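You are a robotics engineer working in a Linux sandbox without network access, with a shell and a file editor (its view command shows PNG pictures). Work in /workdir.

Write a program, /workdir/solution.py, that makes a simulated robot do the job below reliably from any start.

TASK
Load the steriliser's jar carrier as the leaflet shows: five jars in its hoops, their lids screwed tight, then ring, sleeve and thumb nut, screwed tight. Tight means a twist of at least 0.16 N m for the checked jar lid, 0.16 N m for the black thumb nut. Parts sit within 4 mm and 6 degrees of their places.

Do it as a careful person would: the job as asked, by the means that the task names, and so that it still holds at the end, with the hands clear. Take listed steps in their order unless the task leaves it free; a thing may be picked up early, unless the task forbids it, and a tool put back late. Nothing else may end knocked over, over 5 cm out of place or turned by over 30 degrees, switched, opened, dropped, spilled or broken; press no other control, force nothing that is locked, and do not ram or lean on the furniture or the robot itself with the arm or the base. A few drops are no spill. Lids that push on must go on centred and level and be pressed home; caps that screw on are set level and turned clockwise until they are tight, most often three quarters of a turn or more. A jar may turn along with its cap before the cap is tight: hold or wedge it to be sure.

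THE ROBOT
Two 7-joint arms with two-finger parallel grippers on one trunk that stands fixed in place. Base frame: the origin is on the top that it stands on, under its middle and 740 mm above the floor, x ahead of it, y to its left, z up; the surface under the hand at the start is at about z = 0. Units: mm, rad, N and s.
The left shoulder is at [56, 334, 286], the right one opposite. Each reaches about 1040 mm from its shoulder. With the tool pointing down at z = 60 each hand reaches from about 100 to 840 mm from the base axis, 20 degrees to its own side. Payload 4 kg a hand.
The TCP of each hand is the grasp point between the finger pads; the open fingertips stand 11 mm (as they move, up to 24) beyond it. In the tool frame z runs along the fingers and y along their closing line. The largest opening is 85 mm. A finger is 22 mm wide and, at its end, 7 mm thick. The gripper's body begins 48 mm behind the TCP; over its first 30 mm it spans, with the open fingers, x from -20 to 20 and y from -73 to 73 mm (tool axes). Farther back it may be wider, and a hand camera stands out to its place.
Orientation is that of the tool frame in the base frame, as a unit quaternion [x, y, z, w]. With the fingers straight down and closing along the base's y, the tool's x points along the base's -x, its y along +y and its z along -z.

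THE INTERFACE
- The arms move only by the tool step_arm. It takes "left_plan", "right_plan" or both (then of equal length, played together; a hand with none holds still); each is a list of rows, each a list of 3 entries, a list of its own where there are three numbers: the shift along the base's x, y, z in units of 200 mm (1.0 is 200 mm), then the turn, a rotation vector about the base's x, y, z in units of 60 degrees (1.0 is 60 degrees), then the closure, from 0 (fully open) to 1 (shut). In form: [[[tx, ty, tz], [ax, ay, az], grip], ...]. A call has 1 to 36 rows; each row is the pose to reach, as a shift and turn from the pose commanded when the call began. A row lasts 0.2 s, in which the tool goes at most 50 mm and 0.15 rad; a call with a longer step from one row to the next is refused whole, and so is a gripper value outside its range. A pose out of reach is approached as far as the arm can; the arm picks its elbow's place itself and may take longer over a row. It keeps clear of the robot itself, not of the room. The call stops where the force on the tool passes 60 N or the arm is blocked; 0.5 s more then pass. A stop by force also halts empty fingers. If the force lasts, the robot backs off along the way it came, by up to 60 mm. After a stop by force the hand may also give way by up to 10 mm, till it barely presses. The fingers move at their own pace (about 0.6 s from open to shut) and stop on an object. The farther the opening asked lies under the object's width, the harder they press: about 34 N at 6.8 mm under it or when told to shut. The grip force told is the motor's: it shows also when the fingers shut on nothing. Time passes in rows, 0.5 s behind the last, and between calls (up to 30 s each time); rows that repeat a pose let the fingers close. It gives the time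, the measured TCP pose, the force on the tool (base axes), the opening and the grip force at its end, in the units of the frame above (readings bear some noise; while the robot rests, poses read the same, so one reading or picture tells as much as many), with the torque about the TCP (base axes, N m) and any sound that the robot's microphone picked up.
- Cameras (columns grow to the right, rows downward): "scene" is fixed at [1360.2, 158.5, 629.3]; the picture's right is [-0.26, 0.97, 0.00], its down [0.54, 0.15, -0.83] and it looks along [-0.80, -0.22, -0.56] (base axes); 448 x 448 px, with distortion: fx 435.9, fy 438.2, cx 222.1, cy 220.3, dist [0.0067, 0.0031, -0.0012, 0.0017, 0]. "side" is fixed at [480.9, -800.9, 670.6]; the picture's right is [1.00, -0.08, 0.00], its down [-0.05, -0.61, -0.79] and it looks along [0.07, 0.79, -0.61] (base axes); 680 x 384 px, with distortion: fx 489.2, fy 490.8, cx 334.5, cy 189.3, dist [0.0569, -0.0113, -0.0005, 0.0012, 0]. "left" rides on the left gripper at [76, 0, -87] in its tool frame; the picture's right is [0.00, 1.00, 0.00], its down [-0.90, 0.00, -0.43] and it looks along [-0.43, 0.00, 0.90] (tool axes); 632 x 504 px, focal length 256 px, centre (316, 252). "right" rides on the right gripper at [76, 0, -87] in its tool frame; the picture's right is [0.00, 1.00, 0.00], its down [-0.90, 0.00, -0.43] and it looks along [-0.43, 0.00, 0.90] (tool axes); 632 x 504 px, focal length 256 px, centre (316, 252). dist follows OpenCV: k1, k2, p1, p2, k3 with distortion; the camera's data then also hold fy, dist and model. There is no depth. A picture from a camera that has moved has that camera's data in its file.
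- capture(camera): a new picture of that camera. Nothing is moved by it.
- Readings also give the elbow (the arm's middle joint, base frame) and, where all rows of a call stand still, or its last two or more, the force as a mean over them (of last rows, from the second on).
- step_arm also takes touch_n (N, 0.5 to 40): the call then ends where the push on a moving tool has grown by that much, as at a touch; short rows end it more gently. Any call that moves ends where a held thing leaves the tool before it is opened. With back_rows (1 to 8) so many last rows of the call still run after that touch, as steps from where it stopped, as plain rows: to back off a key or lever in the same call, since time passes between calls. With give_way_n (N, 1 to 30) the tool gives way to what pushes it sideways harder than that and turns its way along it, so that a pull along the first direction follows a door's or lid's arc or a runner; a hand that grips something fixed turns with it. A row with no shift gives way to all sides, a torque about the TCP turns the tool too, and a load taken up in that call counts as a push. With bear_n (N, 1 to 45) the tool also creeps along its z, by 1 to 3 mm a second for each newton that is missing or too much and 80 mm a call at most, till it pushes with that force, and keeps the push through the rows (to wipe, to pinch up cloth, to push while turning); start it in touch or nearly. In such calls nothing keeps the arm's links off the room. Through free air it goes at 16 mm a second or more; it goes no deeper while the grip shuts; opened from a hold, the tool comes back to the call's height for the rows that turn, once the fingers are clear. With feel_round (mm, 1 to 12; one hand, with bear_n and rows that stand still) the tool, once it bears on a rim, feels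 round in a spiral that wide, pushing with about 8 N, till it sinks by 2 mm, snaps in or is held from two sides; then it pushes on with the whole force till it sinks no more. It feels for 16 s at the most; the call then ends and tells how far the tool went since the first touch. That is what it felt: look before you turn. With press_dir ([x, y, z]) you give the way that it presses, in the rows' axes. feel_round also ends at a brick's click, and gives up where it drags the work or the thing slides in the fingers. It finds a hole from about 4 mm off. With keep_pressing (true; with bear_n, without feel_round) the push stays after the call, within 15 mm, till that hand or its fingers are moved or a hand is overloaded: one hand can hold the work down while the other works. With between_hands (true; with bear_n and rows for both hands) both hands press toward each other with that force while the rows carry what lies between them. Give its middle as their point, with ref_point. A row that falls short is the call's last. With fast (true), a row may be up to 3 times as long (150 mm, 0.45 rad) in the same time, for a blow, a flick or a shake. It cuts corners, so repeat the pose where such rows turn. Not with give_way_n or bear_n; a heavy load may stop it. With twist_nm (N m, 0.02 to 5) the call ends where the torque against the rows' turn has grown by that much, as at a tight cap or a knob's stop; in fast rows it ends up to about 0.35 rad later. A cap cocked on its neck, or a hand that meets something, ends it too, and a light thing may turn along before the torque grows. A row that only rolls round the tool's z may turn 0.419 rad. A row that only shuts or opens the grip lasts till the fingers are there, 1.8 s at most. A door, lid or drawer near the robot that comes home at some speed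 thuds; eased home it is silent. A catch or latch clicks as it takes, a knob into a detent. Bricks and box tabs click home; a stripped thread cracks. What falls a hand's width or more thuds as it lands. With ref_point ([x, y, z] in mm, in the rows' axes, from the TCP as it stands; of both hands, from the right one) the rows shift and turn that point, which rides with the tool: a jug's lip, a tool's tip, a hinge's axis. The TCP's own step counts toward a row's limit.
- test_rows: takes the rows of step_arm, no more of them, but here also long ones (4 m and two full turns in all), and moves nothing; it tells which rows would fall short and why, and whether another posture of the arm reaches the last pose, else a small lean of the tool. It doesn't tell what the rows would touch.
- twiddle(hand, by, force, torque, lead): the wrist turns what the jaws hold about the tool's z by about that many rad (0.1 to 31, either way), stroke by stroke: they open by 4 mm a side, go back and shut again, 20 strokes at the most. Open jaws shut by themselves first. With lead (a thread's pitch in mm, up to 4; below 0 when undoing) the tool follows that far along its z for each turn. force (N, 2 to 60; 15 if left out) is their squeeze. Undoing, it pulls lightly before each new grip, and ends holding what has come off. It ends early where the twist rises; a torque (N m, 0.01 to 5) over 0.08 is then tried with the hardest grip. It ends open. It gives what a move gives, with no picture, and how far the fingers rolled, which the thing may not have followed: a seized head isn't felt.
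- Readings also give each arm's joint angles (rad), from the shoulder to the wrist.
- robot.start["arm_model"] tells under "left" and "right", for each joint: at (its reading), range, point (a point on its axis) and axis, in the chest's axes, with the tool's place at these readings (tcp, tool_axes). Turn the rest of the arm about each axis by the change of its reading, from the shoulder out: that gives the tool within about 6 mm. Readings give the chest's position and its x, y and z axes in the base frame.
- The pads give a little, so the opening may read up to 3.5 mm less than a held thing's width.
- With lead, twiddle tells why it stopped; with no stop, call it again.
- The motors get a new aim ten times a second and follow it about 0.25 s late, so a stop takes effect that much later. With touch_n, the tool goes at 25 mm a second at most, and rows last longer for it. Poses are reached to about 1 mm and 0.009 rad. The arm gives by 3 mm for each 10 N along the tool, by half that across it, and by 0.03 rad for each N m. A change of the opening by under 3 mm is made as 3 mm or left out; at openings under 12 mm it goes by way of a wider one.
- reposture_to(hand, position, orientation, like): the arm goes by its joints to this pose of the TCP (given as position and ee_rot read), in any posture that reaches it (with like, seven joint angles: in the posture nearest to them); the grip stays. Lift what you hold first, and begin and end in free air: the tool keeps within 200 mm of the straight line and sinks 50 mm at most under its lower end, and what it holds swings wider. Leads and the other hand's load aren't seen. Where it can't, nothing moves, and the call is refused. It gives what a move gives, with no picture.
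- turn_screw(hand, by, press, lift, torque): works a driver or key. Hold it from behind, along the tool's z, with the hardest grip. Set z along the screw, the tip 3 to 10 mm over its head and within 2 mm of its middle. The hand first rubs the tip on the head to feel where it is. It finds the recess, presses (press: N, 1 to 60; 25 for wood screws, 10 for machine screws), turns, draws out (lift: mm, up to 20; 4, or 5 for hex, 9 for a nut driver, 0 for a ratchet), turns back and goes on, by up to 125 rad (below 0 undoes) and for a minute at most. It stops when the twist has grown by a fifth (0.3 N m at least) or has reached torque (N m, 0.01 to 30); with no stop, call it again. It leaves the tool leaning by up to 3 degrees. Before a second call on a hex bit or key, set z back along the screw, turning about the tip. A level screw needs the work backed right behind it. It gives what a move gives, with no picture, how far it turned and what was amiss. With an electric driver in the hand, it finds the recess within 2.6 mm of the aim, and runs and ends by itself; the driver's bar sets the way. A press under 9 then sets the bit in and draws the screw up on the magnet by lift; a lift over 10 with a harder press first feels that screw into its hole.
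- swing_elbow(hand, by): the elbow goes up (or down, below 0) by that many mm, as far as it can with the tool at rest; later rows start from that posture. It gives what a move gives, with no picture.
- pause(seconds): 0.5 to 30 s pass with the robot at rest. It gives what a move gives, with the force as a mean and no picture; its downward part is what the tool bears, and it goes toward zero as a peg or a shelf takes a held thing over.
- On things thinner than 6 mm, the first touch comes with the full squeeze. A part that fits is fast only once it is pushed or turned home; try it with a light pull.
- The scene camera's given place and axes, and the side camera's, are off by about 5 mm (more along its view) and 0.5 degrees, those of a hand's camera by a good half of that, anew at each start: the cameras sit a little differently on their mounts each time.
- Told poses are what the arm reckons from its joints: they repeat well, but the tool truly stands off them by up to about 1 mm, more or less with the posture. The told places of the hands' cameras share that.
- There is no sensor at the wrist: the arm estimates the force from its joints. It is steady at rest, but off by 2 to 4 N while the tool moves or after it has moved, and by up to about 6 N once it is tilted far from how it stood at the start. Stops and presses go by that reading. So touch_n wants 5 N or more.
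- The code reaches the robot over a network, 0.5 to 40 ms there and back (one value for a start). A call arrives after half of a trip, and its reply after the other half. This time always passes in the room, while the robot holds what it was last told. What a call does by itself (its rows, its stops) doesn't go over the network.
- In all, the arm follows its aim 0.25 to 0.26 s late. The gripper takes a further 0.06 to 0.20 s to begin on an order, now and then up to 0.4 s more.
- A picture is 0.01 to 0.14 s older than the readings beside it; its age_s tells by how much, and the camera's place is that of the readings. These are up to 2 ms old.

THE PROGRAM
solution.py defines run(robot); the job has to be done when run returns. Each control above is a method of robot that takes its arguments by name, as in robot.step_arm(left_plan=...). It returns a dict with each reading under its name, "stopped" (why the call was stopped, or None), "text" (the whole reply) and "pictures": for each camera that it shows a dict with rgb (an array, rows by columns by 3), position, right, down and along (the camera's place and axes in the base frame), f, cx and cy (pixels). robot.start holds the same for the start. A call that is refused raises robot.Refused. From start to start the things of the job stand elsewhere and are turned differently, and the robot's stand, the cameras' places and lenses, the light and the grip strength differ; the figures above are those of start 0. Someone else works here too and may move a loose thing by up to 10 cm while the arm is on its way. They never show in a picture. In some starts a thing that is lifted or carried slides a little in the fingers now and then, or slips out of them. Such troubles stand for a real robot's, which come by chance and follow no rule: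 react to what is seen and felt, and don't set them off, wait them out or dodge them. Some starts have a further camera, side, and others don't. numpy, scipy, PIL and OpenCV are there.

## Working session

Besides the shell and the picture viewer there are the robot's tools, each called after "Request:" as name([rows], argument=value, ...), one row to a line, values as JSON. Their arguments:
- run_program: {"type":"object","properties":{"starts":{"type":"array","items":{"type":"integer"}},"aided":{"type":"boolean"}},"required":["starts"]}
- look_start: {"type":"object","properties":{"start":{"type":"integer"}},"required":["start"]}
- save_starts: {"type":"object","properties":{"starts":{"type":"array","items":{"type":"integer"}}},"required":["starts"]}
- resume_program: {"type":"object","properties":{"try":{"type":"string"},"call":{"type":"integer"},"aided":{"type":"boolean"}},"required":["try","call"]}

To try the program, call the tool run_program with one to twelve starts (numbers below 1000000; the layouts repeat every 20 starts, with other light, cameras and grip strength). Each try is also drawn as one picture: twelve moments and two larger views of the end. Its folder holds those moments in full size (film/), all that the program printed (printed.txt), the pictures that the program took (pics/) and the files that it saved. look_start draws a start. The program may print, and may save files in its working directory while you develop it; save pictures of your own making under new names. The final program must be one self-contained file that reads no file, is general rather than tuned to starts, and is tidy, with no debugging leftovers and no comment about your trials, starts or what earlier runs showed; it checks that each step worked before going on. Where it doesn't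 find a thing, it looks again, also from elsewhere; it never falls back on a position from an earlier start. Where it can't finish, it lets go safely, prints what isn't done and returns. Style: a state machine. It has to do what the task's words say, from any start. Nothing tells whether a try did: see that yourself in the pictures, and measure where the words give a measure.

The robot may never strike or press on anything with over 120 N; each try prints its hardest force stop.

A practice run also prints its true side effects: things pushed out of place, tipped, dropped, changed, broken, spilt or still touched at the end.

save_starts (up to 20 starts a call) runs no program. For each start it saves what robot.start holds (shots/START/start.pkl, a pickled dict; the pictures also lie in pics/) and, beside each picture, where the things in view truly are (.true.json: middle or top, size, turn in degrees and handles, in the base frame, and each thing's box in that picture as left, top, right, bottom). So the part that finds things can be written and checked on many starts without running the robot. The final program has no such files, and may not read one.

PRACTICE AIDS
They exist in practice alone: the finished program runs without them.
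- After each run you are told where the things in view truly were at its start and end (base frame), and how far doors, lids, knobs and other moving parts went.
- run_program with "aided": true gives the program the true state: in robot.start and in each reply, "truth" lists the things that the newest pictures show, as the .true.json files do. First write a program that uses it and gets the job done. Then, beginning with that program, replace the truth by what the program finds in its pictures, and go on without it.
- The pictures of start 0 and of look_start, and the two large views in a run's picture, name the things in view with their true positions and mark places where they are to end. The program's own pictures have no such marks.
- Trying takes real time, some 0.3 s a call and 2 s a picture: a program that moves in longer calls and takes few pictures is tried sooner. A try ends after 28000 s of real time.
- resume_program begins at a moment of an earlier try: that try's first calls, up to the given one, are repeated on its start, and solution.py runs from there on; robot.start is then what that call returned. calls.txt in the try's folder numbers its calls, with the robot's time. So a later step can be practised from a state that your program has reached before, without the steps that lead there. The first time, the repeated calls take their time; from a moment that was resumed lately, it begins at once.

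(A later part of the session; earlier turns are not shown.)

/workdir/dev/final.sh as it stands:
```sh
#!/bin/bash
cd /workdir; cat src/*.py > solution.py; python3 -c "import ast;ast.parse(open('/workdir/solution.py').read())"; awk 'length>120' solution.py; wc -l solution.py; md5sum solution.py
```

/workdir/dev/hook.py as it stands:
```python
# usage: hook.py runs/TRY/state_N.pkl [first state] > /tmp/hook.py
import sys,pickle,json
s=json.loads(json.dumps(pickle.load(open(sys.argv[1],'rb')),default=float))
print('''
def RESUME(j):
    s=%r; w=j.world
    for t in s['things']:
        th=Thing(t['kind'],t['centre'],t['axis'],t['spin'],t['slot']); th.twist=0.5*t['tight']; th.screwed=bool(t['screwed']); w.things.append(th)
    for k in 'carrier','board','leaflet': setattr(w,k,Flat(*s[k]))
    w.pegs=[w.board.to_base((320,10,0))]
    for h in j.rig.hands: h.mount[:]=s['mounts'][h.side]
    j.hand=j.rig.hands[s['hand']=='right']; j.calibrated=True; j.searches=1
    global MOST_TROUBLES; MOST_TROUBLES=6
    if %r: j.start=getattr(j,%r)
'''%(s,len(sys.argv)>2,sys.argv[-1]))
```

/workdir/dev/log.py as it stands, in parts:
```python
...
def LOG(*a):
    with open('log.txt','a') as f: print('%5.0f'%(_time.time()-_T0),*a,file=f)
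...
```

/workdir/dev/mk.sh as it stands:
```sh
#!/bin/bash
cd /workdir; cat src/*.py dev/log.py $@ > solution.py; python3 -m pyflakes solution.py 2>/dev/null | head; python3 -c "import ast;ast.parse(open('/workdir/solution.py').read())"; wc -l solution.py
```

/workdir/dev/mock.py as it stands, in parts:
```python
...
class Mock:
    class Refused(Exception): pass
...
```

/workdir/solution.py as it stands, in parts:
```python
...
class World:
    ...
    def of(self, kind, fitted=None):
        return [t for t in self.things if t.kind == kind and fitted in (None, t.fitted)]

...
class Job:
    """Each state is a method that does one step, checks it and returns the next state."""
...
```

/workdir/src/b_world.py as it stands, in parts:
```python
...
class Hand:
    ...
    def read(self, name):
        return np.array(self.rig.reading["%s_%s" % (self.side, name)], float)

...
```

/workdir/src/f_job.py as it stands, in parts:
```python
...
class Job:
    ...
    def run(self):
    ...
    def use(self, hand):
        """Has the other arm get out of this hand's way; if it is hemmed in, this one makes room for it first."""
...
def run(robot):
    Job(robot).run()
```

```bash
cd /workdir && cat runs/049_start311/log.txt | cut -c1-200 | head -20; tail -32 runs/049_start311/solution.py | cut -c1-200; cat > dev/stop_tight.py <<'EOF'

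_choose=Job.choose
def _ch(self):
    w=self.world
    if sum(l.tight for l in w.of('lid',True))>=3: print('DEV STOP: one more tight'); return None
    return _choose(self)
_ch.__name__='choose'; Job.choose=_ch
EOF
python3 dev/hook.py runs/044_start231/state_476.pkl choose > /tmp/hook.py; bash dev/mk.sh /tmp/hook.py dev/stop_tight.py
```

```text
    2 room [41.67] [41.67]
    2 way [array([ 1.11,  0.17, -0.3 ,  1.77,  0.56,  1.34,  0.58]), array([ 0.75, -0.02, -0.32,  1.97,  0.5 ,  1.1 , -0.21]), array([ 0.64, -0.24, -0.27,  2.01,  0.78,  1.08, -0.54]), array([-0.62, -
    3 rooms [41.67 39.24 39.42 41.85 46.1  48.91 51.72 55.84 61.07 65.24 65.38]
    5    #2 repo l t830 [274.1 27.0 317.2] yaw 60 tilt 28.9 Fz 1.0 Tz -0.51 w 62.8 0.0     
    5 OK left share 1
    9    #3 repo r t836 [300.0 -499.8 410.2] yaw 34 tilt 0.2 Fz 1.8 Tz 0.16 w 60.8 0.0     
    9 OK right park
   14    #4 repo l t843 [300.2 499.9 410.1] yaw -34 tilt 0.2 Fz 1.2 Tz -0.07 w 62.8 0.0     
   14 OK left park
   14 END troubles 0
    except Exception: LOG('CRASH',_tb.format_exc()); print('CRASH',_tb.format_exc()[-200:])
    finally: LOG('END troubles',j.troubles)

def RESUME(j):
    s={'things': [{'kind': 'ring', 'centre': [632.9911523336692, 109.31346194652849, 23.0], 'axis': [0.0, 0.0, 1.0], 'spin': 1.09, 'slot': None, 'tight': False, 'screwed': False}, {'kind': 'jar', 'cen
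    for t in s['things']:
        th=Thing(t['kind'],t['centre'],t['axis'],t['spin'],t['slot']); th.twist=0.5*t['tight']; th.screwed=bool(t['screwed']); w.things.append(th)
    for k in 'carrier','board','leaflet': setattr(w,k,Flat(*s[k]))
    w.pegs=[w.board.to_base((320,10,0))]
    for h in j.rig.hands: h.mount[:]=s['mounts'][h.side]
    j.hand=j.rig.hands[s['hand']=='right']; j.calibrated=True; j.searches=1
    global MOST_TROUBLES; MOST_TROUBLES=6
    if False: j.start=getattr(j,'runs/044_start231/state_476.pkl')

_R0=RESUME
def RESUME(j):
    _R0(j); L,R=j.rig.hands
    LOG('room',L.link_room(L.joints[None],R.joints),R.link_room(R.joints[None],L.joints))
    def attempt(name,f):
        try: f(); LOG('OK',name); return True
        except Trouble as t: LOG('FAIL',name,t); return False
    def probe():
        way=L.route(L.parked,25) or L.route(L.parked,14) or L.route(L.parked,6) or L.route(L.parked,1)
        LOG('way',way)
        a=L.joints; q=way[0]
        LOG('rooms',L.travel_room(np.linspace(a,q,11)))
        for share in 1,.5,.25,.1:
            m=a+(q-a)*share; p,Rm,_,_=L.chain.forward(m)
            if attempt('left share %s'%share,lambda:L.assume(m,(p[0],Rm[0]))): break
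        attempt('right park',R.park)
        attempt('left park',L.park)
    j.start=probe
2597 solution.py
```

```bash
cd /workdir && python3 dev/hook.py runs/044_start231/state_476.pkl > /tmp/hook.py; cat >> /tmp/hook.py <<'EOF'

_R0=RESUME
def RESUME(j):
    _R0(j); L,R=j.rig.hands
    def probe():
        j.use(R); LOG('USED right'); j.use(L); LOG('USED left')
        print('DEV: both parked in turn')
        return None
    j.start=probe
EOF
bash dev/mk.sh /tmp/hook.py dev/stop_tight.py
```

```text
2606 solution.py
```

Request:
resume_program(try="046_start311", call=518, aided=true)

```text
start 311: the program ran to its end; ended at 845 s after 5 calls; force stops 0; side effects: none; picture: runs/051_start311/film.png
truly, at the start (base frame, mm): jar carrier middle [463.0, -10.0, 92.0], turned 45.0 degrees; small rillettes jar middle [318.0, -216.0, 45.0], turned 142.0 degrees; small rillettes jar middle [250.0, -264.0, 45.0], turned 92.0 degrees; small rillettes jar middle [488.0, -219.0, 45.0], turned 45.0 degrees; small rillettes jar middle [291.0, -131.0, 45.0], turned 130.0 degrees; small rillettes jar middle [410.0, -294.0, 45.0], turned 120.0 degrees; clamping ring middle [633.0, 110.0, 23.0], turned 45.0 degrees; wooden sleeve middle [745.0, 246.0, 20.0], turned 137.0 degrees; checked jar lid middle [555.0, -159.0, 17.0], turned 45.0 degrees; checked jar lid middle [615.0, -99.0, 17.0], turned 45.0 degrees; checked jar lid middle [736.0, -42.0, 14.0], turned 147.0 degrees; checked jar lid middle [780.0, 32.0, 17.0], turned 135.0 degrees; checked jar lid middle [716.0, 315.0, 5.0], turned 135.0 degrees; black thumb nut middle [817.0, 140.0, 11.0], turned 85.0 degrees; leaflet middle [252.0, 195.0, 133.0], turned 43.0 degrees; jar board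 middle [488.0, -35.0, 13.0], turned 45.0 degrees
truly, at the end (base frame, mm): jar carrier middle [463.0, -11.0, 92.0], turned 45.0 degrees; small rillettes jar middle [494.0, 50.0, 53.0], turned 18.0 degrees; small rillettes jar middle [529.0, -21.0, 53.0], turned -22.0 degrees; small rillettes jar middle [417.0, 35.0, 53.0], turned 4.0 degrees; small rillettes jar middle [405.0, -42.0, 53.0], turned 48.0 degrees; small rillettes jar middle [475.0, -75.0, 53.0], turned -20.0 degrees; clamping ring middle [634.0, 110.0, 23.0], turned 45.0 degrees; wooden sleeve middle [745.0, 246.0, 20.0], turned 137.0 degrees; checked jar lid middle [405.0, -42.0, 83.0], turned 32.0 degrees; checked jar lid middle [475.0, -75.0, 83.0], turned 161.0 degrees; checked jar lid middle [529.0, -21.0, 83.0], turned -69.0 degrees; checked jar lid middle [494.0, 50.0, 83.0], turned 117.0 degrees; checked jar lid middle [417.0, 35.0, 83.0], turned -150.0 degrees; black thumb nut middle [817.0, 141.0, 11.0], turned 85.0 degrees; cheese mill crank middle [178.0, 733.0, 280.0], turned to -0.0 degrees (shut 0.0, open 360.0); cheese mill middle [178.0, 723.0, 245.0], turned -135.0 degrees
truly, parts that move: cheese mill crank turns from 0 (shut) to 360 (open) degrees: -0 at the start, -0 to -0 on the way, -0 at the end
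DEV: both parked in turn
```

```bash
cd /workdir; cat runs/051_start311/log.txt | cut -c1-200
```

```text
    5    #2 repo l t830 [274.2 27.5 317.4] yaw 60 tilt 28.9 Fz 0.5 Tz -0.19 w 62.8 0.0     
    7    #3 repo l t833 [329.1 111.7 314.8] yaw 117 tilt 26.9 Fz 1.7 Tz -0.24 w 62.8 0.0   DQ 0.19  
    8    #4 repo l t835 [396.0 199.2 420.4] yaw 131 tilt 48.0 Fz 1.9 Tz -0.23 w 62.8 0.0     
   11    #5 repo l t840 [300.5 499.8 409.7] yaw -35 tilt 0.3 Fz -0.7 Tz -0.13 w 62.8 0.1   DQ 0.14  
   11 USED right
   14    #6 repo r t845 [300.0 -500.0 410.3] yaw 35 tilt 0.2 Fz 1.9 Tz 0.15 w 60.8 0.1   DQ 0.19  
   14 USED left
   14 END troubles 0
```

```bash
cd /workdir && cat dev/mock.py
```

```text
exec(open('/workdir/dev/q1.py').read().replace("__name__=='__main__'","False"))
class Mock:
    class Refused(Exception): pass
    def __init__(s,n):
        s.start=pickle.load(open('/workdir/shots/%d/start.pkl'%n,'rb')); s.w,_=make(n); s.t=0; s.n=0; s.warn=[]
    def rep(s,H,q,w=None,f=None,stopped=None,**k):
        p,R,_,_=H.chain.forward(q); d=H.side+'_'; s.n+=1
        r={d+'position':p[0],d+'ee_rot':Rotation.from_matrix(R[0]).as_quat(),d+'joint angles':np.array(q),'stopped':stopped}
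        if w is not None: r[d+'gripper_width']=w; r[d+'gripper_force']=f
        r.update({d+a:b for a,b in k.items()}); return r
    def reposture_to(s,hand,position,orientation,like):
        H=s.job.rig.hands[hand=='right']; s.t+=1+3*np.abs(H.joints-like).max(); return s.rep(H,np.array(like))
    def pause(s,seconds): return {'stopped':None}
    def twiddle(s,hand,**k): H=s.job.rig.hands[hand=='right']; return s.rep(H,H.joints,47,0,'rose to the torque asked for')
    def step_arm(s,left_plan=None,right_plan=None,**k):
        H=s.job.rig.hands[left_plan is None]; rows=left_plan or right_plan; p0,R0=H.aim; q=H.joints; last=(p0,R0); st=None
        for sh,tu,g in rows:
            pose=(p0+200*np.array(sh),rot(np.array(tu)*np.pi/3)@R0); d=rotvec(pose[1]@last[1].T)
            assert norm(pose[0]-last[0])<=50 and (norm(d)<=0.15 or norm(d)<=.419 and norm(np.cross(d,R0[:,2]))<0.005),(pose,last); last=pose
            q1,ok=H.chain.refine(q,*pose,15)
            if ok[0] and H.chain.slack(q1)[0]>0: q=q1[0]
            else: s.warn.append('REACH %s'%s.now); break
        s.t+=0.5+0.2*len(rows); w=85*(1-g); f=0
        if k.get('touch_n')==6: q=H.chain.refine(q,last[0]+UP*{'insert':9,'set_down':18}.get(s.now,6),last[1])[0][0]; st='force changed'
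        for t in s.job.world.things:
            tip=last[0]+last[1][:,2]*16
            if w<t.grip_width and norm(np.cross(tip-t.centre,t.axis))<15 and abs((tip-t.centre)@t.axis)<t.height/2+3 and abs(w+8-t.grip_width)<3.5: w=t.grip_width; f=34
        if H.load is not None and w<H.load.grip_width: w=H.load.grip_width; f=34
        return s.rep(H,q,w,f,st,wrist_force=[0,0,0],torque=[0,0,0.5*(f>0 and H is s.job.hand)])
def _parts(world,views):
    if not world.things: world.things=M.w.things
def _furn(world,views): world.board,world.leaflet,world.pegs=M.w.board,M.w.leaflet,M.w.pegs
def _loc(world,views): world.carrier=M.w.carrier
find_parts,find_furniture,locate_carrier=_parts,_furn,_loc
track_carrier=read_carrier=lambda *a:None
carrier_shows=lambda *a:True
measure_fitted=lambda w,t,v,*a:(t,1)
calibrate=lambda v,c:c
search_parts=lambda w,k,v,c,o,near:[Thing(k,M.job.thing.centre,M.job.thing.axis,M.job.thing.spin)]
measure_held=lambda t,v,R:(t,1)
plain_in=lambda *a:True
spokes_turn=lambda r,s:r.spin
Hand.look=lambda self:types.SimpleNamespace(mount=self.mount,clear=None)
for _n in 'survey inspect choose fetch carry set_down topple insert screw_lid back_off hold_jar shift_carrier tighten_lid turn_ring screw_nut recover leave'.split():
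    def _w(name,f):
        def g(self): M.now=name; M.seq.append(name[:2]+self.hand.side[0].upper()); return f(self)
        g.__name__=name; setattr(Job,name,g)
    _w(_n,getattr(Job,_n))
import collections,io,contextlib
if __name__=='__main__':
  for s in map(int,sys.argv[1:]):
    t0=time.time(); M=Mock(s%20); M.seq=[]; M.job=Job(M); out=io.StringIO()
    with contextlib.redirect_stdout(out): M.job.run()
    msgs=collections.Counter(l for l in out.getvalue().split('\n') if l and 'is loaded' not in l)
    print(s%20,'sim %.0f cpu %.0f tr %d'%(M.t,time.time()-t0,M.job.transfers),M.warn[:3] or '',dict(msgs) or '',flush=True)
```

```bash
cd /workdir && cat > dev/mock3.py <<'EOF'
exec(open('/workdir/dev/mock.py').read().split("if __name__=='__main__':\n  for s")[0])
import zlib
_rt=Mock.reposture_to
def rt(s,hand,position,orientation,like):
    H=s.job.rig.hands[hand=='right']
    if np.abs(H.joints-like).max()>0.3 and zlib.crc32(np.round(np.r_[H.joints,like],2).tobytes())%100<10:
        s.refusals+=1; raise Mock.Refused('it found no way there')
    return _rt(s,hand,position,orientation,like)
Mock.reposture_to=rt
for s in map(int,sys.argv[1:]):
    t0=time.time(); M=Mock(s%20); M.seq=[]; M.refusals=0; M.job=Job(M); out=io.StringIO()
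    with contextlib.redirect_stdout(out): M.job.run()
    msgs=collections.Counter(l for l in out.getvalue().split('\n') if l and 'is loaded' not in l)
    print(s%20,'sim %.0f cpu %.0f tr %d refusals %d'%(M.t,time.time()-t0,M.job.transfers,M.refusals),M.warn[:3] or '',dict(msgs) or '',flush=True)
EOF
export OMP_NUM_THREADS=1 OPENBLAS_NUM_THREADS=1; (timeout 550 python3 dev/mock3.py 20 21 22 23 24 25 > /tmp/a.txt 2>&1 & timeout 550 python3 dev/mock3.py 31 32 33 34 35 36 > /tmp/b.txt 2>&1; wait); cat /tmp/a.txt /tmp/b.txt | cut -c1-300
```

```text
0 sim 1002 cpu 35 tr 18 refusals 5  
1 sim 1008 cpu 51 tr 18 refusals 15  
2 sim 887 cpu 29 tr 13 refusals 7  
3 sim 950 cpu 30 tr 17 refusals 5  
4 sim 958 cpu 36 tr 17 refusals 7  
5 sim 968 cpu 35 tr 17 refusals 11  
11 sim 1012 cpu 34 tr 17 refusals 15  
12 sim 941 cpu 41 tr 14 refusals 6  
13 sim 918 cpu 32 tr 14 refusals 13  
14 sim 1004 cpu 34 tr 17 refusals 10  
15 sim 949 cpu 29 tr 15 refusals 10  
16 sim 1022 cpu 39 tr 18 refusals 6  
```

```bash
cd /workdir && bash dev/final.sh && python3 dev/undef.py solution.py; cp -r src v/src_052; cp solution.py v/solution_052.py; grep -n "open(\|LOG\|RESUME\|truth\|pickle\|import " solution.py
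```

```text
2500 solution.py
a81f80fd2eb8305dee520eba4c6360a7  solution.py
UNDEFINED self in top
unused local outer hand_spheres
unused local inner hand_spheres
unused local elbow link_spheres
unused local wrist link_spheres
unused local foot link_spheres
unused local turn between
unused local grip trace
unused local p trace
unused local R trace
unused local level route
unused local path pieces
unused local y beside_fingers
unused local tip beside_fingers
unused local centre beside
unused local axis beside
unused local radius beside
unused local half beside
unused local holes misses
unused local lens in_sight
unused local sights candidates
unused local axes stray_lid
unused local shell path
unused local ways clamp
unused local crossed clamp
unused local slant clamp
unused local shoulder laying
unused local yaw hover_over
unused globals {'run', 'Outline'}
unused attrs set()
undefined attrs set()
10:import itertools
11:import math
13:import cv2
14:import numpy as np
15:from scipy import ndimage, sparse
16:from scipy.optimize import least_squares
17:from scipy.sparse.csgraph import dijkstra
18:from scipy.spatial.transform import Rotation
```

Request:
run_program(starts=[312,313,314,315,316,317,318,319,320,321,322,323])

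```text
start 312: the program ran to its end; ended at 1201 s after 627 calls; force stops 0; side effects: none; picture: runs/052_start312/film.png
truly, at the start (base frame, mm): jar carrier middle [485.0, -130.0, 92.0], turned 90.0 degrees; small rillettes jar middle [580.0, -457.0, 45.0], turned 60.0 degrees; small rillettes jar middle [650.0, -345.0, 45.0], turned 90.0 degrees; small rillettes jar middle [678.0, -254.0, 45.0], turned 85.0 degrees; small rillettes jar middle [478.0, -415.0, 45.0], turned -53.0 degrees; small rillettes jar middle [528.0, -314.0, 45.0], turned 91.0 degrees; clamping ring middle [450.0, 139.0, 23.0], turned 84.0 degrees; wooden sleeve middle [609.0, 236.0, 20.0], turned 75.0 degrees; checked jar lid middle [672.0, -170.0, 17.0], turned -66.0 degrees; checked jar lid middle [697.0, -75.0, 15.0], turned 7.0 degrees; checked jar lid middle [655.0, 0.0, 17.0], turned 90.0 degrees; checked jar lid middle [622.0, 94.0, 17.0], turned 77.0 degrees; checked jar lid middle [612.0, 301.0, 5.0], turned -134.0 degrees; black thumb nut middle [682.0, 197.0, 21.0], turned -17.0 degrees; jar board middle [520.0, -130.0, 13.0], turned 90.0 degrees; leaflet middle [208.0, -2.0, 133.0], turned 96.0 degrees
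truly, at the end (base frame, mm): jar carrier middle [485.0, -130.0, 92.0], turned 90.0 degrees; small rillettes jar middle [540.0, -170.0, 53.0], turned -41.0 degrees; small rillettes jar middle [466.0, -193.0, 53.0], turned -67.0 degrees; small rillettes jar middle [464.0, -69.0, 53.0], turned 3.0 degrees; small rillettes jar middle [538.0, -93.0, 53.0], turned -65.0 degrees; small rillettes jar middle [418.0, -132.0, 53.0], turned 21.0 degrees; clamping ring middle [485.0, -129.0, 99.0], turned 90.0 degrees; wooden sleeve middle [485.0, -130.0, 130.0], turned 65.0 degrees; checked jar lid middle [418.0, -132.0, 83.0], turned -52.0 degrees; checked jar lid middle [540.0, -170.0, 83.0], turned -98.0 degrees; checked jar lid middle [466.0, -193.0, 83.0], turned 138.0 degrees; checked jar lid middle [464.0, -69.0, 83.0], turned -146.0 degrees; checked jar lid middle [538.0, -93.0, 83.0], turned -91.0 degrees; black thumb nut middle [485.0, -130.0, 160.0], turned -29.0 degrees
The carrier is loaded. Twists in N m: lid 0.50, lid 0.50, lid 0.50, lid 0.50, lid 0.50, nut 0.25

start 313: the program ran to its end; ended at 1164 s after 597 calls; force stops 0; side effects: none; picture: runs/052_start313/film.png
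truly, at the start (base frame, mm): jar carrier middle [485.0, -30.0, 92.0], turned 90.0 degrees; small rillettes jar middle [614.0, -341.0, 45.0], turned 112.0 degrees; small rillettes jar middle [649.0, -230.0, 45.0], turned -90.0 degrees; small rillettes jar middle [566.0, -198.0, 45.0], turned -126.0 degrees; small rillettes jar middle [513.0, -299.0, 45.0], turned -41.0 degrees; small rillettes jar middle [468.0, -202.0, 45.0], turned -148.0 degrees; clamping ring middle [520.0, 176.0, 23.0], turned 90.0 degrees; wooden sleeve middle [548.0, 306.0, 32.0], turned -169.0 degrees; checked jar lid middle [698.0, -143.0, 15.0], turned 155.0 degrees; checked jar lid middle [679.0, 23.0, 17.0], turned -133.0 degrees; checked jar lid middle [655.0, 100.0, 17.0], turned 90.0 degrees; checked jar lid middle [655.0, 185.0, 17.0], turned 90.0 degrees; checked jar lid middle [678.0, 265.0, 17.0], turned 87.0 degrees; black thumb nut middle [450.0, 298.0, 21.0], turned -174.0 degrees; jar board middle [520.0, -30.0, 13.0], turned 90.0 degrees; leaflet middle [190.0, 10.0, 133.0], turned 93.0 degrees
truly, at the end (base frame, mm): jar carrier middle [485.0, -30.0, 92.0], turned 90.0 degrees; small rillettes jar middle [540.0, -69.0, 53.0], turned 35.0 degrees; small rillettes jar middle [466.0, -94.0, 53.0], turned -117.0 degrees; small rillettes jar middle [464.0, 32.0, 53.0], turned 118.0 degrees; small rillettes jar middle [538.0, 8.0, 53.0], turned 156.0 degrees; small rillettes jar middle [419.0, -32.0, 53.0], turned 141.0 degrees; clamping ring middle [485.0, -30.0, 99.0], turned 90.0 degrees; wooden sleeve middle [485.0, -31.0, 130.0], turned -173.0 degrees; checked jar lid middle [419.0, -32.0, 83.0], turned -84.0 degrees; checked jar lid middle [464.0, 32.0, 83.0],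 turned -150.0 degrees; checked jar lid middle [538.0, 8.0, 83.0], turned 147.0 degrees; checked jar lid middle [466.0, -94.0, 83.0], turned -48.0 degrees; checked jar lid middle [540.0, -69.0, 83.0], turned 155.0 degrees; black thumb nut middle [485.0, -30.0, 160.0], turned -171.0 degrees
The carrier is loaded. Twists in N m: lid 0.50, lid 0.50, lid 0.50, lid 0.50, lid 0.50, nut 0.25

start 314: the program ran to its end; ended at 1398 s after 747 calls; force stops 0; side effects: none; picture: runs/052_start314/film.png
truly, at the start (base frame, mm): jar carrier middle [463.0, -10.0, 92.0], turned 45.0 degrees; small rillettes jar middle [290.0, -154.0, 45.0], turned -124.0 degrees; small rillettes jar middle [316.0, -313.0, 45.0], turned 142.0 degrees; small rillettes jar middle [354.0, -384.0, 45.0], turned -47.0 degrees; small rillettes jar middle [267.0, -258.0, 45.0], turned -125.0 degrees; small rillettes jar middle [356.0, -107.0, 45.0], turned 45.0 degrees; clamping ring middle [633.0, 110.0, 23.0], turned 45.0 degrees; wooden sleeve middle [771.0, 194.0, 20.0], turned 40.0 degrees; checked jar lid middle [555.0, -159.0, 17.0], turned 45.0 degrees; checked jar lid middle [615.0, -99.0, 17.0], turned 45.0 degrees; checked jar lid middle [692.0, -65.0, 17.0], turned 126.0 degrees; checked jar lid middle [735.0, 22.0, 17.0], turned 45.0 degrees; checked jar lid middle [695.0, 321.0, 5.0], turned -134.0 degrees; black thumb nut middle [842.0, 188.0, 9.0], turned -166.0 degrees; leaflet middle [259.0, 225.0, 133.0], turned 53.0 degrees; jar board middle [488.0, -35.0, 13.0], turned 45.0 degrees
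truly, at the end (base frame, mm): jar carrier middle [464.0, -10.0, 92.0], turned 45.0 degrees; small rillettes jar middle [495.0, 50.0, 53.0], turned 170.0 degrees; small rillettes jar middle [405.0, -39.0, 53.0], turned -2.0 degrees; small rillettes jar middle [530.0, -19.0, 53.0], turned -158.0 degrees; small rillettes jar middle [476.0, -75.0, 53.0], turned 109.0 degrees; small rillettes jar middle [418.0, 38.0, 53.0], turned -52.0 degrees; clamping ring middle [464.0, -10.0, 99.0], turned 46.0 degrees; wooden sleeve middle [464.0, -11.0, 130.0], turned 39.0 degrees; checked jar lid middle [405.0, -39.0, 83.0], turned 29.0 degrees; checked jar lid middle [476.0, -75.0, 83.0], turned 19.0 degrees; checked jar lid middle [418.0, 38.0, 83.0], turned -173.0 degrees; checked jar lid middle [530.0, -19.0, 83.0], turned 178.0 degrees; checked jar lid middle [495.0, 50.0, 83.0], turned -27.0 degrees; black thumb nut middle [464.0, -10.0, 160.0], turned -165.0 degrees; cheese mill crank middle [178.0, 733.0, 280.0], turned to -0.0 degrees (shut 0.0, open 360.0); cheese mill middle [178.0, 723.0, 245.0], turned -135.0 degrees
truly, parts that move: cheese mill crank turns from 0 (shut) to 360 (open) degrees: -0 at the start, -0 to -0 on the way, -0 at the end
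insert: the nut has shifted in the fingers
recover: the left hand did not get where it was sent (stopped in row 5 (left hand): the held thing left the tool; the commanded pose is now the measured one)
The carrier is loaded. Twists in N m: lid 0.20, lid 0.50, lid 0.50, lid 0.50, lid 0.50, nut 0.25

start 315: the program ran to its end; ended at 1197 s after 627 calls; force stops 0; side effects: none; picture: runs/052_start315/film.png
truly, at the start (base frame, mm): jar carrier middle [487.0, -123.0, 92.0], turned 90.0 degrees; small rillettes jar middle [590.0, -361.0, 45.0], turned 91.0 degrees; small rillettes jar middle [677.0, -294.0, 45.0], turned -117.0 degrees; small rillettes jar middle [552.0, -287.0, 45.0], turned -173.0 degrees; small rillettes jar middle [461.0, -337.0, 45.0], turned -103.0 degrees; small rillettes jar middle [489.0, -424.0, 45.0], turned 16.0 degrees; clamping ring middle [521.0, 83.0, 23.0], turned 90.0 degrees; wooden sleeve middle [693.0, 254.0, 20.0], turned -131.0 degrees; checked jar lid middle [695.0, -149.0, 17.0], turned 78.0 degrees; checked jar lid middle [695.0, -44.0, 16.0], turned 135.0 degrees; checked jar lid middle [396.0, 91.0, 17.0], turned 18.0 degrees; checked jar lid middle [660.0, 77.0, 17.0], turned 94.0 degrees; checked jar lid middle [461.0, 281.0, 5.0], turned -173.0 degrees; black thumb nut middle [614.0, 202.0, 21.0], turned -167.0 degrees; leaflet middle [221.0, -43.0, 133.0], turned 89.0 degrees; jar board middle [522.0, -123.0, 13.0], turned 90.0 degrees
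truly, at the end (base frame, mm): jar carrier middle [487.0, -123.0, 92.0], turned 90.0 degrees; small rillettes jar middle [540.0, -84.0, 53.0], turned 7.0 degrees; small rillettes jar middle [468.0, -185.0, 53.0], turned 81.0 degrees; small rillettes jar middle [422.0, -124.0, 53.0], turned 25.0 degrees; small rillettes jar middle [466.0, -62.0, 53.0], turned -176.0 degrees; small rillettes jar middle [541.0, -163.0, 53.0], turned -85.0 degrees; clamping ring middle [488.0, -123.0, 99.0], turned 90.0 degrees; wooden sleeve middle [488.0, -124.0, 130.0], turned -127.0 degrees; checked jar lid middle [468.0, -185.0, 83.0], turned 91.0 degrees; checked jar lid middle [541.0, -163.0, 83.0], turned -29.0 degrees; checked jar lid middle [466.0, -62.0, 83.0], turned -15.0 degrees; checked jar lid middle [422.0, -124.0, 83.0], turned -55.0 degrees; checked jar lid middle [540.0, -84.0, 83.0], turned 97.0 degrees; black thumb nut middle [487.0, -123.0, 160.0], turned -179.0 degrees
The carrier is loaded. Twists in N m: lid 0.50, lid 0.50, lid 0.50, lid 0.50, lid 0.38, nut 0.25

start 316: the program ran to its end; ended at 1445 s after 752 calls; force stops 0; side effects: none; picture: runs/052_start316/film.png
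truly, at the start (base frame, mm): jar carrier middle [463.0, -10.0, 92.0], turned 45.0 degrees; small rillettes jar middle [258.0, -370.0, 27.0], turned -41.0 degrees; small rillettes jar middle [469.0, -290.0, 45.0], turned -46.0 degrees; small rillettes jar middle [318.0, -108.0, 45.0], turned -95.0 degrees; small rillettes jar middle [297.0, -212.0, 45.0], turned -152.0 degrees; small rillettes jar middle [395.0, -159.0, 45.0], turned 35.0 degrees; clamping ring middle [598.0, 223.0, 23.0], turned 141.0 degrees; wooden sleeve middle [798.0, 179.0, 20.0], turned 109.0 degrees; checked jar lid middle [555.0, -159.0, 17.0], turned 45.0 degrees; checked jar lid middle [583.0, -92.0, 17.0], turned 135.0 degrees; checked jar lid middle [691.0, 108.0, 17.0], turned 34.0 degrees; checked jar lid middle [735.0, 22.0, 17.0], turned 45.0 degrees; checked jar lid middle [756.0, 303.0, 5.0], turned -94.0 degrees; black thumb nut middle [823.0, 84.0, 21.0], turned 73.0 degrees; jar board middle [488.0, -35.0, 13.0], turned 45.0 degrees; leaflet middle [293.0, 232.0, 133.0], turned 45.0 degrees
truly, at the end (base frame, mm): jar carrier middle [463.0, -10.0, 92.0], turned 45.0 degrees; small rillettes jar middle [474.0, -77.0, 53.0], turned 17.0 degrees; small rillettes jar middle [405.0, -41.0, 53.0], turned 179.0 degrees; small rillettes jar middle [493.0, 49.0, 53.0], turned -132.0 degrees; small rillettes jar middle [530.0, -21.0, 53.0], turned 39.0 degrees; small rillettes jar middle [417.0, 37.0, 53.0], turned -20.0 degrees; clamping ring middle [463.0, -10.0, 99.0], turned 116.0 degrees; wooden sleeve middle [463.0, -11.0, 130.0], turned 109.0 degrees; checked jar lid middle [474.0, -77.0, 83.0], turned 137.0 degrees; checked jar lid middle [405.0, -41.0, 83.0], turned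 148.0 degrees; checked jar lid middle [493.0, 49.0, 83.0], turned 125.0 degrees; checked jar lid middle [417.0, 37.0, 83.0], turned 134.0 degrees; checked jar lid middle [530.0, -21.0, 83.0], turned -104.0 degrees; black thumb nut middle [463.0, -10.0, 160.0], turned 77.0 degrees; spinner lid middle [-76.0, 556.0, 243.0], turned to -0.0 degrees (shut 0.0, open 95.0); leaflet middle [293.0, 232.0, 133.0], turned 45.0 degrees
truly, parts that move: spinner lid turns from 0 (shut) to 95 (open) degrees: -0 at the start, -0 to -0 on the way, -0 at the end; spinner crank turns from 0 (shut) to 360 (open) degrees: -0 at the start, -0 to -0 on the way, -0 at the end
fetch: the right fingers did not close on the jar
The carrier is loaded. Twists in N m: lid 0.50, lid 0.50, lid 0.50, lid 0.50, lid 0.50, nut 0.25

start 317: the program ran to its end; ended at 1343 s after 706 calls; force stops 0; side effects: none; picture: runs/052_start317/film.png
truly, at the start (base frame, mm): jar carrier middle [522.0, 23.0, 92.0], turned -137.0 degrees; small rillettes jar middle [310.0, -120.0, 45.0], turned -105.0 degrees; small rillettes jar middle [457.0, -298.0, 45.0], turned 53.0 degrees; small rillettes jar middle [523.0, -184.0, 45.0], turned 45.0 degrees; small rillettes jar middle [304.0, -349.0, 27.0], turned 136.0 degrees; small rillettes jar middle [397.0, -177.0, 45.0], turned -147.0 degrees; clamping ring middle [669.0, 146.0, 23.0], turned 45.0 degrees; wooden sleeve middle [800.0, 253.0, 20.0], turned -41.0 degrees; checked jar lid middle [590.0, -124.0, 17.0], turned 45.0 degrees; checked jar lid middle [656.0, -76.0, 17.0], turned 126.0 degrees; checked jar lid middle [716.0, -20.0, 17.0], turned 75.0 degrees; checked jar lid middle [771.0, 57.0, 17.0], turned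 45.0 degrees; checked jar lid middle [871.0, 224.0, 5.0], turned 154.0 degrees; black thumb nut middle [739.0, 306.0, 9.0], turned 167.0 degrees; leaflet middle [253.0, 207.0, 133.0], turned 58.0 degrees; jar board middle [523.0, 0.0, 13.0], turned 45.0 degrees
truly, at the end (base frame, mm): jar carrier middle [523.0, 23.0, 92.0], turned -137.0 degrees; small rillettes jar middle [492.0, -36.0, 53.0], turned -154.0 degrees; small rillettes jar middle [584.0, 51.0, 53.0], turned -103.0 degrees; small rillettes jar middle [459.0, 36.0, 53.0], turned -21.0 degrees; small rillettes jar middle [570.0, -25.0, 53.0], turned 168.0 degrees; small rillettes jar middle [515.0, 90.0, 53.0], turned 84.0 degrees; clamping ring middle [523.0, 24.0, 99.0], turned 80.0 degrees; wooden sleeve middle [524.0, 23.0, 130.0], turned -53.0 degrees; checked jar lid middle [492.0, -36.0, 83.0], turned 139.0 degrees; checked jar lid middle [459.0, 36.0, 83.0], turned -142.0 degrees; checked jar lid middle [570.0, -25.0, 83.0], turned -134.0 degrees; checked jar lid middle [515.0, 90.0, 83.0], turned 89.0 degrees; checked jar lid middle [584.0, 51.0, 83.0], turned -112.0 degrees; black thumb nut middle [523.0, 23.0, 160.0], turned 168.0 degrees; cheese mill middle [214.0, 759.0, 245.0], turned -135.0 degrees; cheese dish middle [152.0, 697.0, 140.0], turned -135.0 degrees
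The carrier is loaded. Twists in N m: lid 0.50, lid 0.50, lid 0.20, lid 0.50, lid 0.50, nut 0.25

start 318: the program ran to its end; ended at 1427 s after 718 calls; force stops 0; side effects: none; picture: runs/052_start318/film.png
truly, at the start (base frame, mm): jar carrier middle [428.0, 25.0, 92.0], turned 45.0 degrees; small rillettes jar middle [244.0, -362.0, 27.0], turned 140.0 degrees; small rillettes jar middle [304.0, -78.0, 45.0], turned -38.0 degrees; small rillettes jar middle [279.0, -201.0, 45.0], turned 100.0 degrees; small rillettes jar middle [172.0, -291.0, 27.0], turned -45.0 degrees; small rillettes jar middle [444.0, -215.0, 45.0], turned 1.0 degrees; clamping ring middle [619.0, 173.0, 23.0], turned -33.0 degrees; wooden sleeve middle [718.0, 251.0, 20.0], turned -55.0 degrees; checked jar lid middle [520.0, -124.0, 17.0], turned 45.0 degrees; checked jar lid middle [580.0, -63.0, 17.0], turned 45.0 degrees; checked jar lid middle [640.0, -3.0, 17.0], turned 45.0 degrees; checked jar lid middle [728.0, 37.0, 17.0], turned -27.0 degrees; checked jar lid middle [760.0, 117.0, 17.0], turned 45.0 degrees; black thumb nut middle [800.0, 166.0, 9.0], turned 132.0 degrees; leaflet middle [212.0, 181.0, 133.0], turned 42.0 degrees; jar board middle [453.0, 0.0, 13.0], turned 45.0 degrees
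truly, at the end (base frame, mm): jar carrier middle [464.0, 64.0, 92.0], turned 46.0 degrees; small rillettes jar middle [531.0, 54.0, 53.0], turned 76.0 degrees; small rillettes jar middle [418.0, 109.0, 53.0], turned -138.0 degrees; small rillettes jar middle [494.0, 123.0, 53.0], turned 30.0 degrees; small rillettes jar middle [477.0, -1.0, 53.0], turned 29.0 degrees; small rillettes jar middle [407.0, 32.0, 53.0], turned -86.0 degrees; clamping ring middle [466.0, 63.0, 99.0], turned -26.0 degrees; wooden sleeve middle [465.0, 63.0, 130.0], turned -67.0 degrees; checked jar lid middle [418.0, 109.0, 83.0], turned 179.0 degrees; checked jar lid middle [407.0, 32.0, 83.0], turned 132.0 degrees; checked jar lid middle [477.0, -1.0, 83.0], turned 105.0 degrees; checked jar lid middle [494.0, 123.0, 83.0], turned 33.0 degrees; checked jar lid middle [531.0, 54.0, 83.0], turned -180.0 degrees; black thumb nut middle [464.0, 64.0, 160.0], turned 134.0 degrees
survey: the carrier is no longer where it was
The carrier is loaded. Twists in N m: lid 0.50, lid 0.50, lid 0.50, lid 0.50, lid 0.50, nut 0.25

start 319: the program ran to its end; ended at 1415 s after 731 calls; force stops 0; side effects: none; picture: runs/052_start319/film.png
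truly, at the start (base frame, mm): jar carrier middle [463.0, -10.0, 92.0], turned 45.0 degrees; small rillettes jar middle [299.0, -326.0, 45.0], turned 14.0 degrees; small rillettes jar middle [442.0, -298.0, 45.0], turned -69.0 degrees; small rillettes jar middle [488.0, -219.0, 45.0], turned 45.0 degrees; small rillettes jar middle [296.0, -202.0, 45.0], turned 39.0 degrees; small rillettes jar middle [330.0, -88.0, 45.0], turned -122.0 degrees; clamping ring middle [564.0, 186.0, 23.0], turned 123.0 degrees; wooden sleeve middle [805.0, 211.0, 20.0], turned -27.0 degrees; checked jar lid middle [555.0, -159.0, 17.0], turned 45.0 degrees; checked jar lid middle [615.0, -99.0, 17.0], turned 45.0 degrees; checked jar lid middle [700.0, -74.0, 15.0], turned -12.0 degrees; checked jar lid middle [670.0, 26.0, 17.0], turned -166.0 degrees; checked jar lid middle [854.0, 88.0, 12.0], turned -162.0 degrees; black thumb nut middle [745.0, 248.0, 9.0], turned 113.0 degrees; leaflet middle [250.0, 206.0, 133.0], turned 35.0 degrees; jar board middle [488.0, -35.0, 13.0], turned 45.0 degrees
truly, at the end (base frame, mm): jar carrier middle [464.0, -11.0, 92.0], turned 45.0 degrees; small rillettes jar middle [475.0, -75.0, 53.0], turned -67.0 degrees; small rillettes jar middle [530.0, -20.0, 53.0], turned -169.0 degrees; small rillettes jar middle [495.0, 48.0, 53.0], turned 40.0 degrees; small rillettes jar middle [406.0, -42.0, 53.0], turned 30.0 degrees; small rillettes jar middle [418.0, 35.0, 53.0], turned 170.0 degrees; clamping ring middle [464.0, -10.0, 99.0], turned 116.0 degrees; wooden sleeve middle [464.0, -11.0, 130.0], turned -53.0 degrees; checked jar lid middle [406.0, -42.0, 83.0], turned 31.0 degrees; checked jar lid middle [475.0, -75.0, 83.0], turned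 123.0 degrees; checked jar lid middle [530.0, -20.0, 83.0], turned 106.0 degrees; checked jar lid middle [495.0, 48.0, 83.0], turned -57.0 degrees; checked jar lid middle [418.0, 35.0, 83.0], turned -100.0 degrees; black thumb nut middle [464.0, -11.0, 160.0], turned 102.0 degrees; cheese dish middle [116.0, 661.0, 140.0], turned -135.0 degrees; spinner lid middle [-76.0, 556.0, 243.0], turned to -0.0 degrees (shut 0.0, open 95.0)
truly, parts that move: spinner lid turns from 0 (shut) to 95 (open) degrees: -0 at the start, -0 to -0 on the way, -0 at the end
fetch: the right fingers did not close on the lid
The carrier is loaded. Twists in N m: lid 0.50, lid 0.50, lid 0.50, lid 0.50, lid 0.50, nut 0.25

start 320: the program ran to its end; ended at 1291 s after 686 calls; force stops 0; side effects: none; picture: runs/052_start320/film.png
truly, at the start (base frame, mm): jar carrier middle [463.0, -10.0, 92.0], turned 45.0 degrees; small rillettes jar middle [308.0, -126.0, 45.0], turned 91.0 degrees; small rillettes jar middle [258.0, -248.0, 45.0], turned -28.0 degrees; small rillettes jar middle [488.0, -219.0, 45.0], turned 45.0 degrees; small rillettes jar middle [329.0, -309.0, 45.0], turned -168.0 degrees; small rillettes jar middle [357.0, -207.0, 45.0], turned 15.0 degrees; clamping ring middle [567.0, 197.0, 23.0], turned 42.0 degrees; wooden sleeve middle [865.0, 90.0, 20.0], turned 64.0 degrees; checked jar lid middle [555.0, -159.0, 17.0], turned 45.0 degrees; checked jar lid middle [631.0, -111.0, 17.0], turned -144.0 degrees; checked jar lid middle [685.0, 77.0, 17.0], turned -48.0 degrees; checked jar lid middle [761.0, -11.0, 15.0], turned -89.0 degrees; checked jar lid middle [787.0, 316.0, 5.0], turned -33.0 degrees; black thumb nut middle [705.0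, 252.0, 11.0], turned -80.0 degrees; leaflet middle [275.0, 186.0, 133.0], turned 42.0 degrees; jar board middle [488.0, -35.0, 13.0], turned 45.0 degrees
truly, at the end (base frame, mm): jar carrier middle [463.0, -10.0, 92.0], turned 45.0 degrees; small rillettes jar middle [416.0, 35.0, 53.0], turned -22.0 degrees; small rillettes jar middle [473.0, -77.0, 53.0], turned -160.0 degrees; small rillettes jar middle [493.0, 49.0, 53.0], turned -98.0 degrees; small rillettes jar middle [530.0, -21.0, 53.0], turned 38.0 degrees; small rillettes jar middle [404.0, -39.0, 53.0], turned -55.0 degrees; clamping ring middle [464.0, -10.0, 99.0], turned 44.0 degrees; wooden sleeve middle [463.0, -11.0, 130.0], turned 80.0 degrees; checked jar lid middle [404.0, -39.0, 83.0], turned 35.0 degrees; checked jar lid middle [473.0, -77.0, 83.0], turned -178.0 degrees; checked jar lid middle [416.0, 35.0, 83.0], turned 104.0 degrees; checked jar lid middle [493.0, 49.0, 83.0], turned 33.0 degrees; checked jar lid middle [530.0, -21.0, 83.0], turned 57.0 degrees; black thumb nut middle [463.0, -10.0, 160.0], turned -66.0 degrees; cheese mill presser middle [194.0, 725.0, 352.0], slid to -0.0 (shut 0.0, open 38.0); cheese mill lid middle [179.0, 740.0, 383.0], turned to -0.0 degrees (shut 0.0, open 100.0)
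truly, parts that move: cheese mill presser slides from 0 (shut) to 38 (open) mm: -0 at the start, -0 to -0 on the way, -0 at the end; cheese mill lid turns from 0 (shut) to 100 (open) degrees: -0 at the start, -0 to -0 on the way, -0 at the end
The carrier is loaded. Twists in N m: lid 0.50, lid 0.50, lid 0.50, lid 0.50, lid 0.50, nut 0.25

start 321: the program ran to its end; ended at 1336 s after 726 calls; force stops 0; side effects: none; picture: runs/052_start321/film.png
truly, at the start (base frame, mm): jar carrier middle [534.0, 60.0, 92.0], turned 45.0 degrees; small rillettes jar middle [383.0, -266.0, 45.0], turned 58.0 degrees; small rillettes jar middle [639.0, -74.0, 45.0], turned 135.0 degrees; small rillettes jar middle [583.0, -131.0, 45.0], turned -54.0 degrees; small rillettes jar middle [335.0, -170.0, 45.0], turned 143.0 degrees; small rillettes jar middle [467.0, -120.0, 45.0], turned 45.0 degrees; clamping ring middle [704.0, 181.0, 23.0], turned 45.0 degrees; wooden sleeve middle [923.0, 128.0, 9.0], turned -119.0 degrees; checked jar lid middle [366.0, -83.0, 17.0], turned -168.0 degrees; checked jar lid middle [686.0, -28.0, 17.0], turned 45.0 degrees; checked jar lid middle [762.0, 24.0, 17.0], turned 141.0 degrees; checked jar lid middle [856.0, 80.0, 14.0], turned 140.0 degrees; checked jar lid middle [752.0, 425.0, 5.0], turned -11.0 degrees; black thumb nut middle [857.0, 294.0, 9.0], turned -96.0 degrees; leaflet middle [308.0, 216.0, 133.0], turned 50.0 degrees; jar board middle [559.0, 36.0, 13.0], turned 45.0 degrees
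truly, at the end (base frame, mm): jar carrier middle [535.0, 61.0, 92.0], turned 45.0 degrees; small rillettes jar middle [601.0, 51.0, 53.0], turned -40.0 degrees; small rillettes jar middle [489.0, 109.0, 53.0], turned -21.0 degrees; small rillettes jar middle [565.0, 120.0, 53.0], turned -151.0 degrees; small rillettes jar middle [546.0, -4.0, 53.0], turned -17.0 degrees; small rillettes jar middle [477.0, 30.0, 53.0], turned -9.0 degrees; clamping ring middle [536.0, 62.0, 99.0], turned 44.0 degrees; wooden sleeve middle [535.0, 60.0, 130.0], turned 86.0 degrees; checked jar lid middle [546.0, -4.0, 83.0], turned 57.0 degrees; checked jar lid middle [477.0, 30.0, 83.0], turned -122.0 degrees; checked jar lid middle [489.0, 109.0, 83.0], turned -110.0 degrees; checked jar lid middle [601.0, 51.0, 83.0], turned -115.0 degrees; checked jar lid middle [565.0, 120.0, 83.0], turned 50.0 degrees; black thumb nut middle [535.0, 61.0, 160.0], turned -81.0 degrees; cheese mill presser middle [265.0, 796.0, 352.0], slid to -0.0 (shut 0.0, open 38.0); cheese mill lid middle [250.0, 811.0, 383.0], turned to -0.0 degrees (shut 0.0, open 100.0)
truly, parts that move: cheese mill presser slides from 0 (shut) to 38 (open) mm: -0 at the start, -0 to -0 on the way, -0 at the end; cheese mill lid turns from 0 (shut) to 100 (open) degrees: -0 at the start, -0 to -0 on the way, -0 at the end
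The carrier is loaded. Twists in N m: lid 0.50, lid 0.30, lid 0.50, lid 0.43, lid 0.50, nut 0.25

start 322: the program ran to its end; ended at 1260 s after 653 calls; force stops 0; side effects: none; picture: runs/052_start322/film.png
truly, at the start (base frame, mm): jar carrier middle [497.0, -46.0, 92.0], turned 91.0 degrees; small rillettes jar middle [501.0, -232.0, 45.0], turned -100.0 degrees; small rillettes jar middle [698.0, -251.0, 45.0], turned -104.0 degrees; small rillettes jar middle [687.0, -343.0, 45.0], turned -146.0 degrees; small rillettes jar middle [541.0, -355.0, 45.0], turned -153.0 degrees; small rillettes jar middle [672.0, -166.0, 45.0], turned -97.0 degrees; clamping ring middle [527.0, 161.0, 23.0], turned 91.0 degrees; wooden sleeve middle [451.0, 264.0, 32.0], turned -75.0 degrees; checked jar lid middle [650.0, -72.0, 17.0], turned -16.0 degrees; checked jar lid middle [665.0, 3.0, 17.0], turned 91.0 degrees; checked jar lid middle [664.0, 88.0, 17.0], turned 91.0 degrees; checked jar lid middle [662.0, 173.0, 17.0], turned 91.0 degrees; checked jar lid middle [685.0, 346.0, 5.0], turned 111.0 degrees; black thumb nut middle [614.0, 359.0, 9.0], turned 176.0 degrees; jar board middle [532.0, -45.0, 13.0], turned 91.0 degrees; leaflet middle [211.0, 17.0, 133.0], turned 82.0 degrees
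truly, at the end (base frame, mm): jar carrier middle [497.0, -46.0, 92.0], turned 91.0 degrees; small rillettes jar middle [431.0, -49.0, 53.0], turned -175.0 degrees; small rillettes jar middle [478.0, -110.0, 53.0], turned 98.0 degrees; small rillettes jar middle [552.0, -84.0, 53.0], turned 87.0 degrees; small rillettes jar middle [550.0, -5.0, 53.0], turned -160.0 degrees; small rillettes jar middle [475.0, 16.0, 53.0], turned -176.0 degrees; clamping ring middle [497.0, -45.0, 99.0], turned 91.0 degrees; wooden sleeve middle [498.0, -46.0, 130.0], turned -80.0 degrees; checked jar lid middle [431.0, -49.0, 83.0], turned 117.0 degrees; checked jar lid middle [475.0, 16.0, 83.0], turned 96.0 degrees; checked jar lid middle [550.0, -5.0, 83.0], turned 109.0 degrees; checked jar lid middle [478.0, -110.0, 83.0], turned -148.0 degrees; checked jar lid middle [552.0, -84.0, 83.0], turned -33.0 degrees; black thumb nut middle [497.0, -46.0, 160.0], turned 164.0 degrees
insert: the lid has shifted in the fingers
The carrier is loaded. Twists in N m: lid 0.50, lid 0.50, lid 0.50, lid 0.50, lid 0.50, nut 0.25

start 323: the program ran to its end; ended at 1351 s after 733 calls; force stops 0; side effects: none; picture: runs/052_start323/film.png
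truly, at the start (base frame, mm): jar carrier middle [502.0, 23.0, 92.0], turned 44.0 degrees; small rillettes jar middle [412.0, -325.0, 45.0], turned -163.0 degrees; small rillettes jar middle [456.0, -231.0, 45.0], turned 47.0 degrees; small rillettes jar middle [524.0, -186.0, 45.0], turned 44.0 degrees; small rillettes jar middle [339.0, -238.0, 45.0], turned 98.0 degrees; small rillettes jar middle [408.0, -130.0, 45.0], turned -45.0 degrees; clamping ring middle [640.0, 185.0, 23.0], turned 40.0 degrees; wooden sleeve middle [731.0, 328.0, 20.0], turned 69.0 degrees; checked jar lid middle [592.0, -127.0, 17.0], turned 44.0 degrees; checked jar lid middle [678.0, -84.0, 17.0], turned -43.0 degrees; checked jar lid middle [714.0, -8.0, 17.0], turned 44.0 degrees; checked jar lid middle [751.0, 75.0, 17.0], turned -10.0 degrees; checked jar lid middle [826.0, 137.0, 17.0], turned 77.0 degrees; black thumb nut middle [857.0, 235.0, 9.0], turned 121.0 degrees; leaflet middle [324.0, 233.0, 133.0], turned 40.0 degrees; jar board middle [527.0, -2.0, 13.0], turned 44.0 degrees
truly, at the end (base frame, mm): jar carrier middle [503.0, 23.0, 92.0], turned 44.0 degrees; small rillettes jar middle [514.0, -42.0, 53.0], turned 175.0 degrees; small rillettes jar middle [445.0, -6.0, 53.0], turned -37.0 degrees; small rillettes jar middle [535.0, 81.0, 53.0], turned -82.0 degrees; small rillettes jar middle [569.0, 13.0, 53.0], turned 42.0 degrees; small rillettes jar middle [459.0, 70.0, 53.0], turned -121.0 degrees; clamping ring middle [504.0, 23.0, 99.0], turned 44.0 degrees; wooden sleeve middle [504.0, 22.0, 130.0], turned 54.0 degrees; checked jar lid middle [445.0, -6.0, 83.0], turned 119.0 degrees; checked jar lid middle [514.0, -42.0, 83.0], turned 65.0 degrees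; checked jar lid middle [459.0, 70.0, 83.0], turned 168.0 degrees; checked jar lid middle [535.0, 81.0, 83.0], turned -52.0 degrees; checked jar lid middle [569.0, 13.0, 83.0], turned -180.0 degrees; black thumb nut middle [503.0, 23.0, 160.0], turned 123.0 degrees; cheese mill presser middle [229.0, 760.0, 352.0], slid to -0.0 (shut 0.0, open 38.0); cheese mill lid middle [214.0, 775.0, 383.0], turned to -0.0 degrees (shut 0.0, open 100.0)
truly, parts that move: cheese mill presser slides from 0 (shut) to 38 (open) mm: -0 at the start, -0 to -0 on the way, -0 at the end; cheese mill lid turns from 0 (shut) to 100 (open) degrees: -0 at the start, -0 to -0 on the way, -0 at the end
fetch: the jar is no longer where it was
The carrier is loaded. Twists in N m: lid 0.50, lid 0.50, lid 0.50, lid 0.50, lid 0.50, nut 0.25
```

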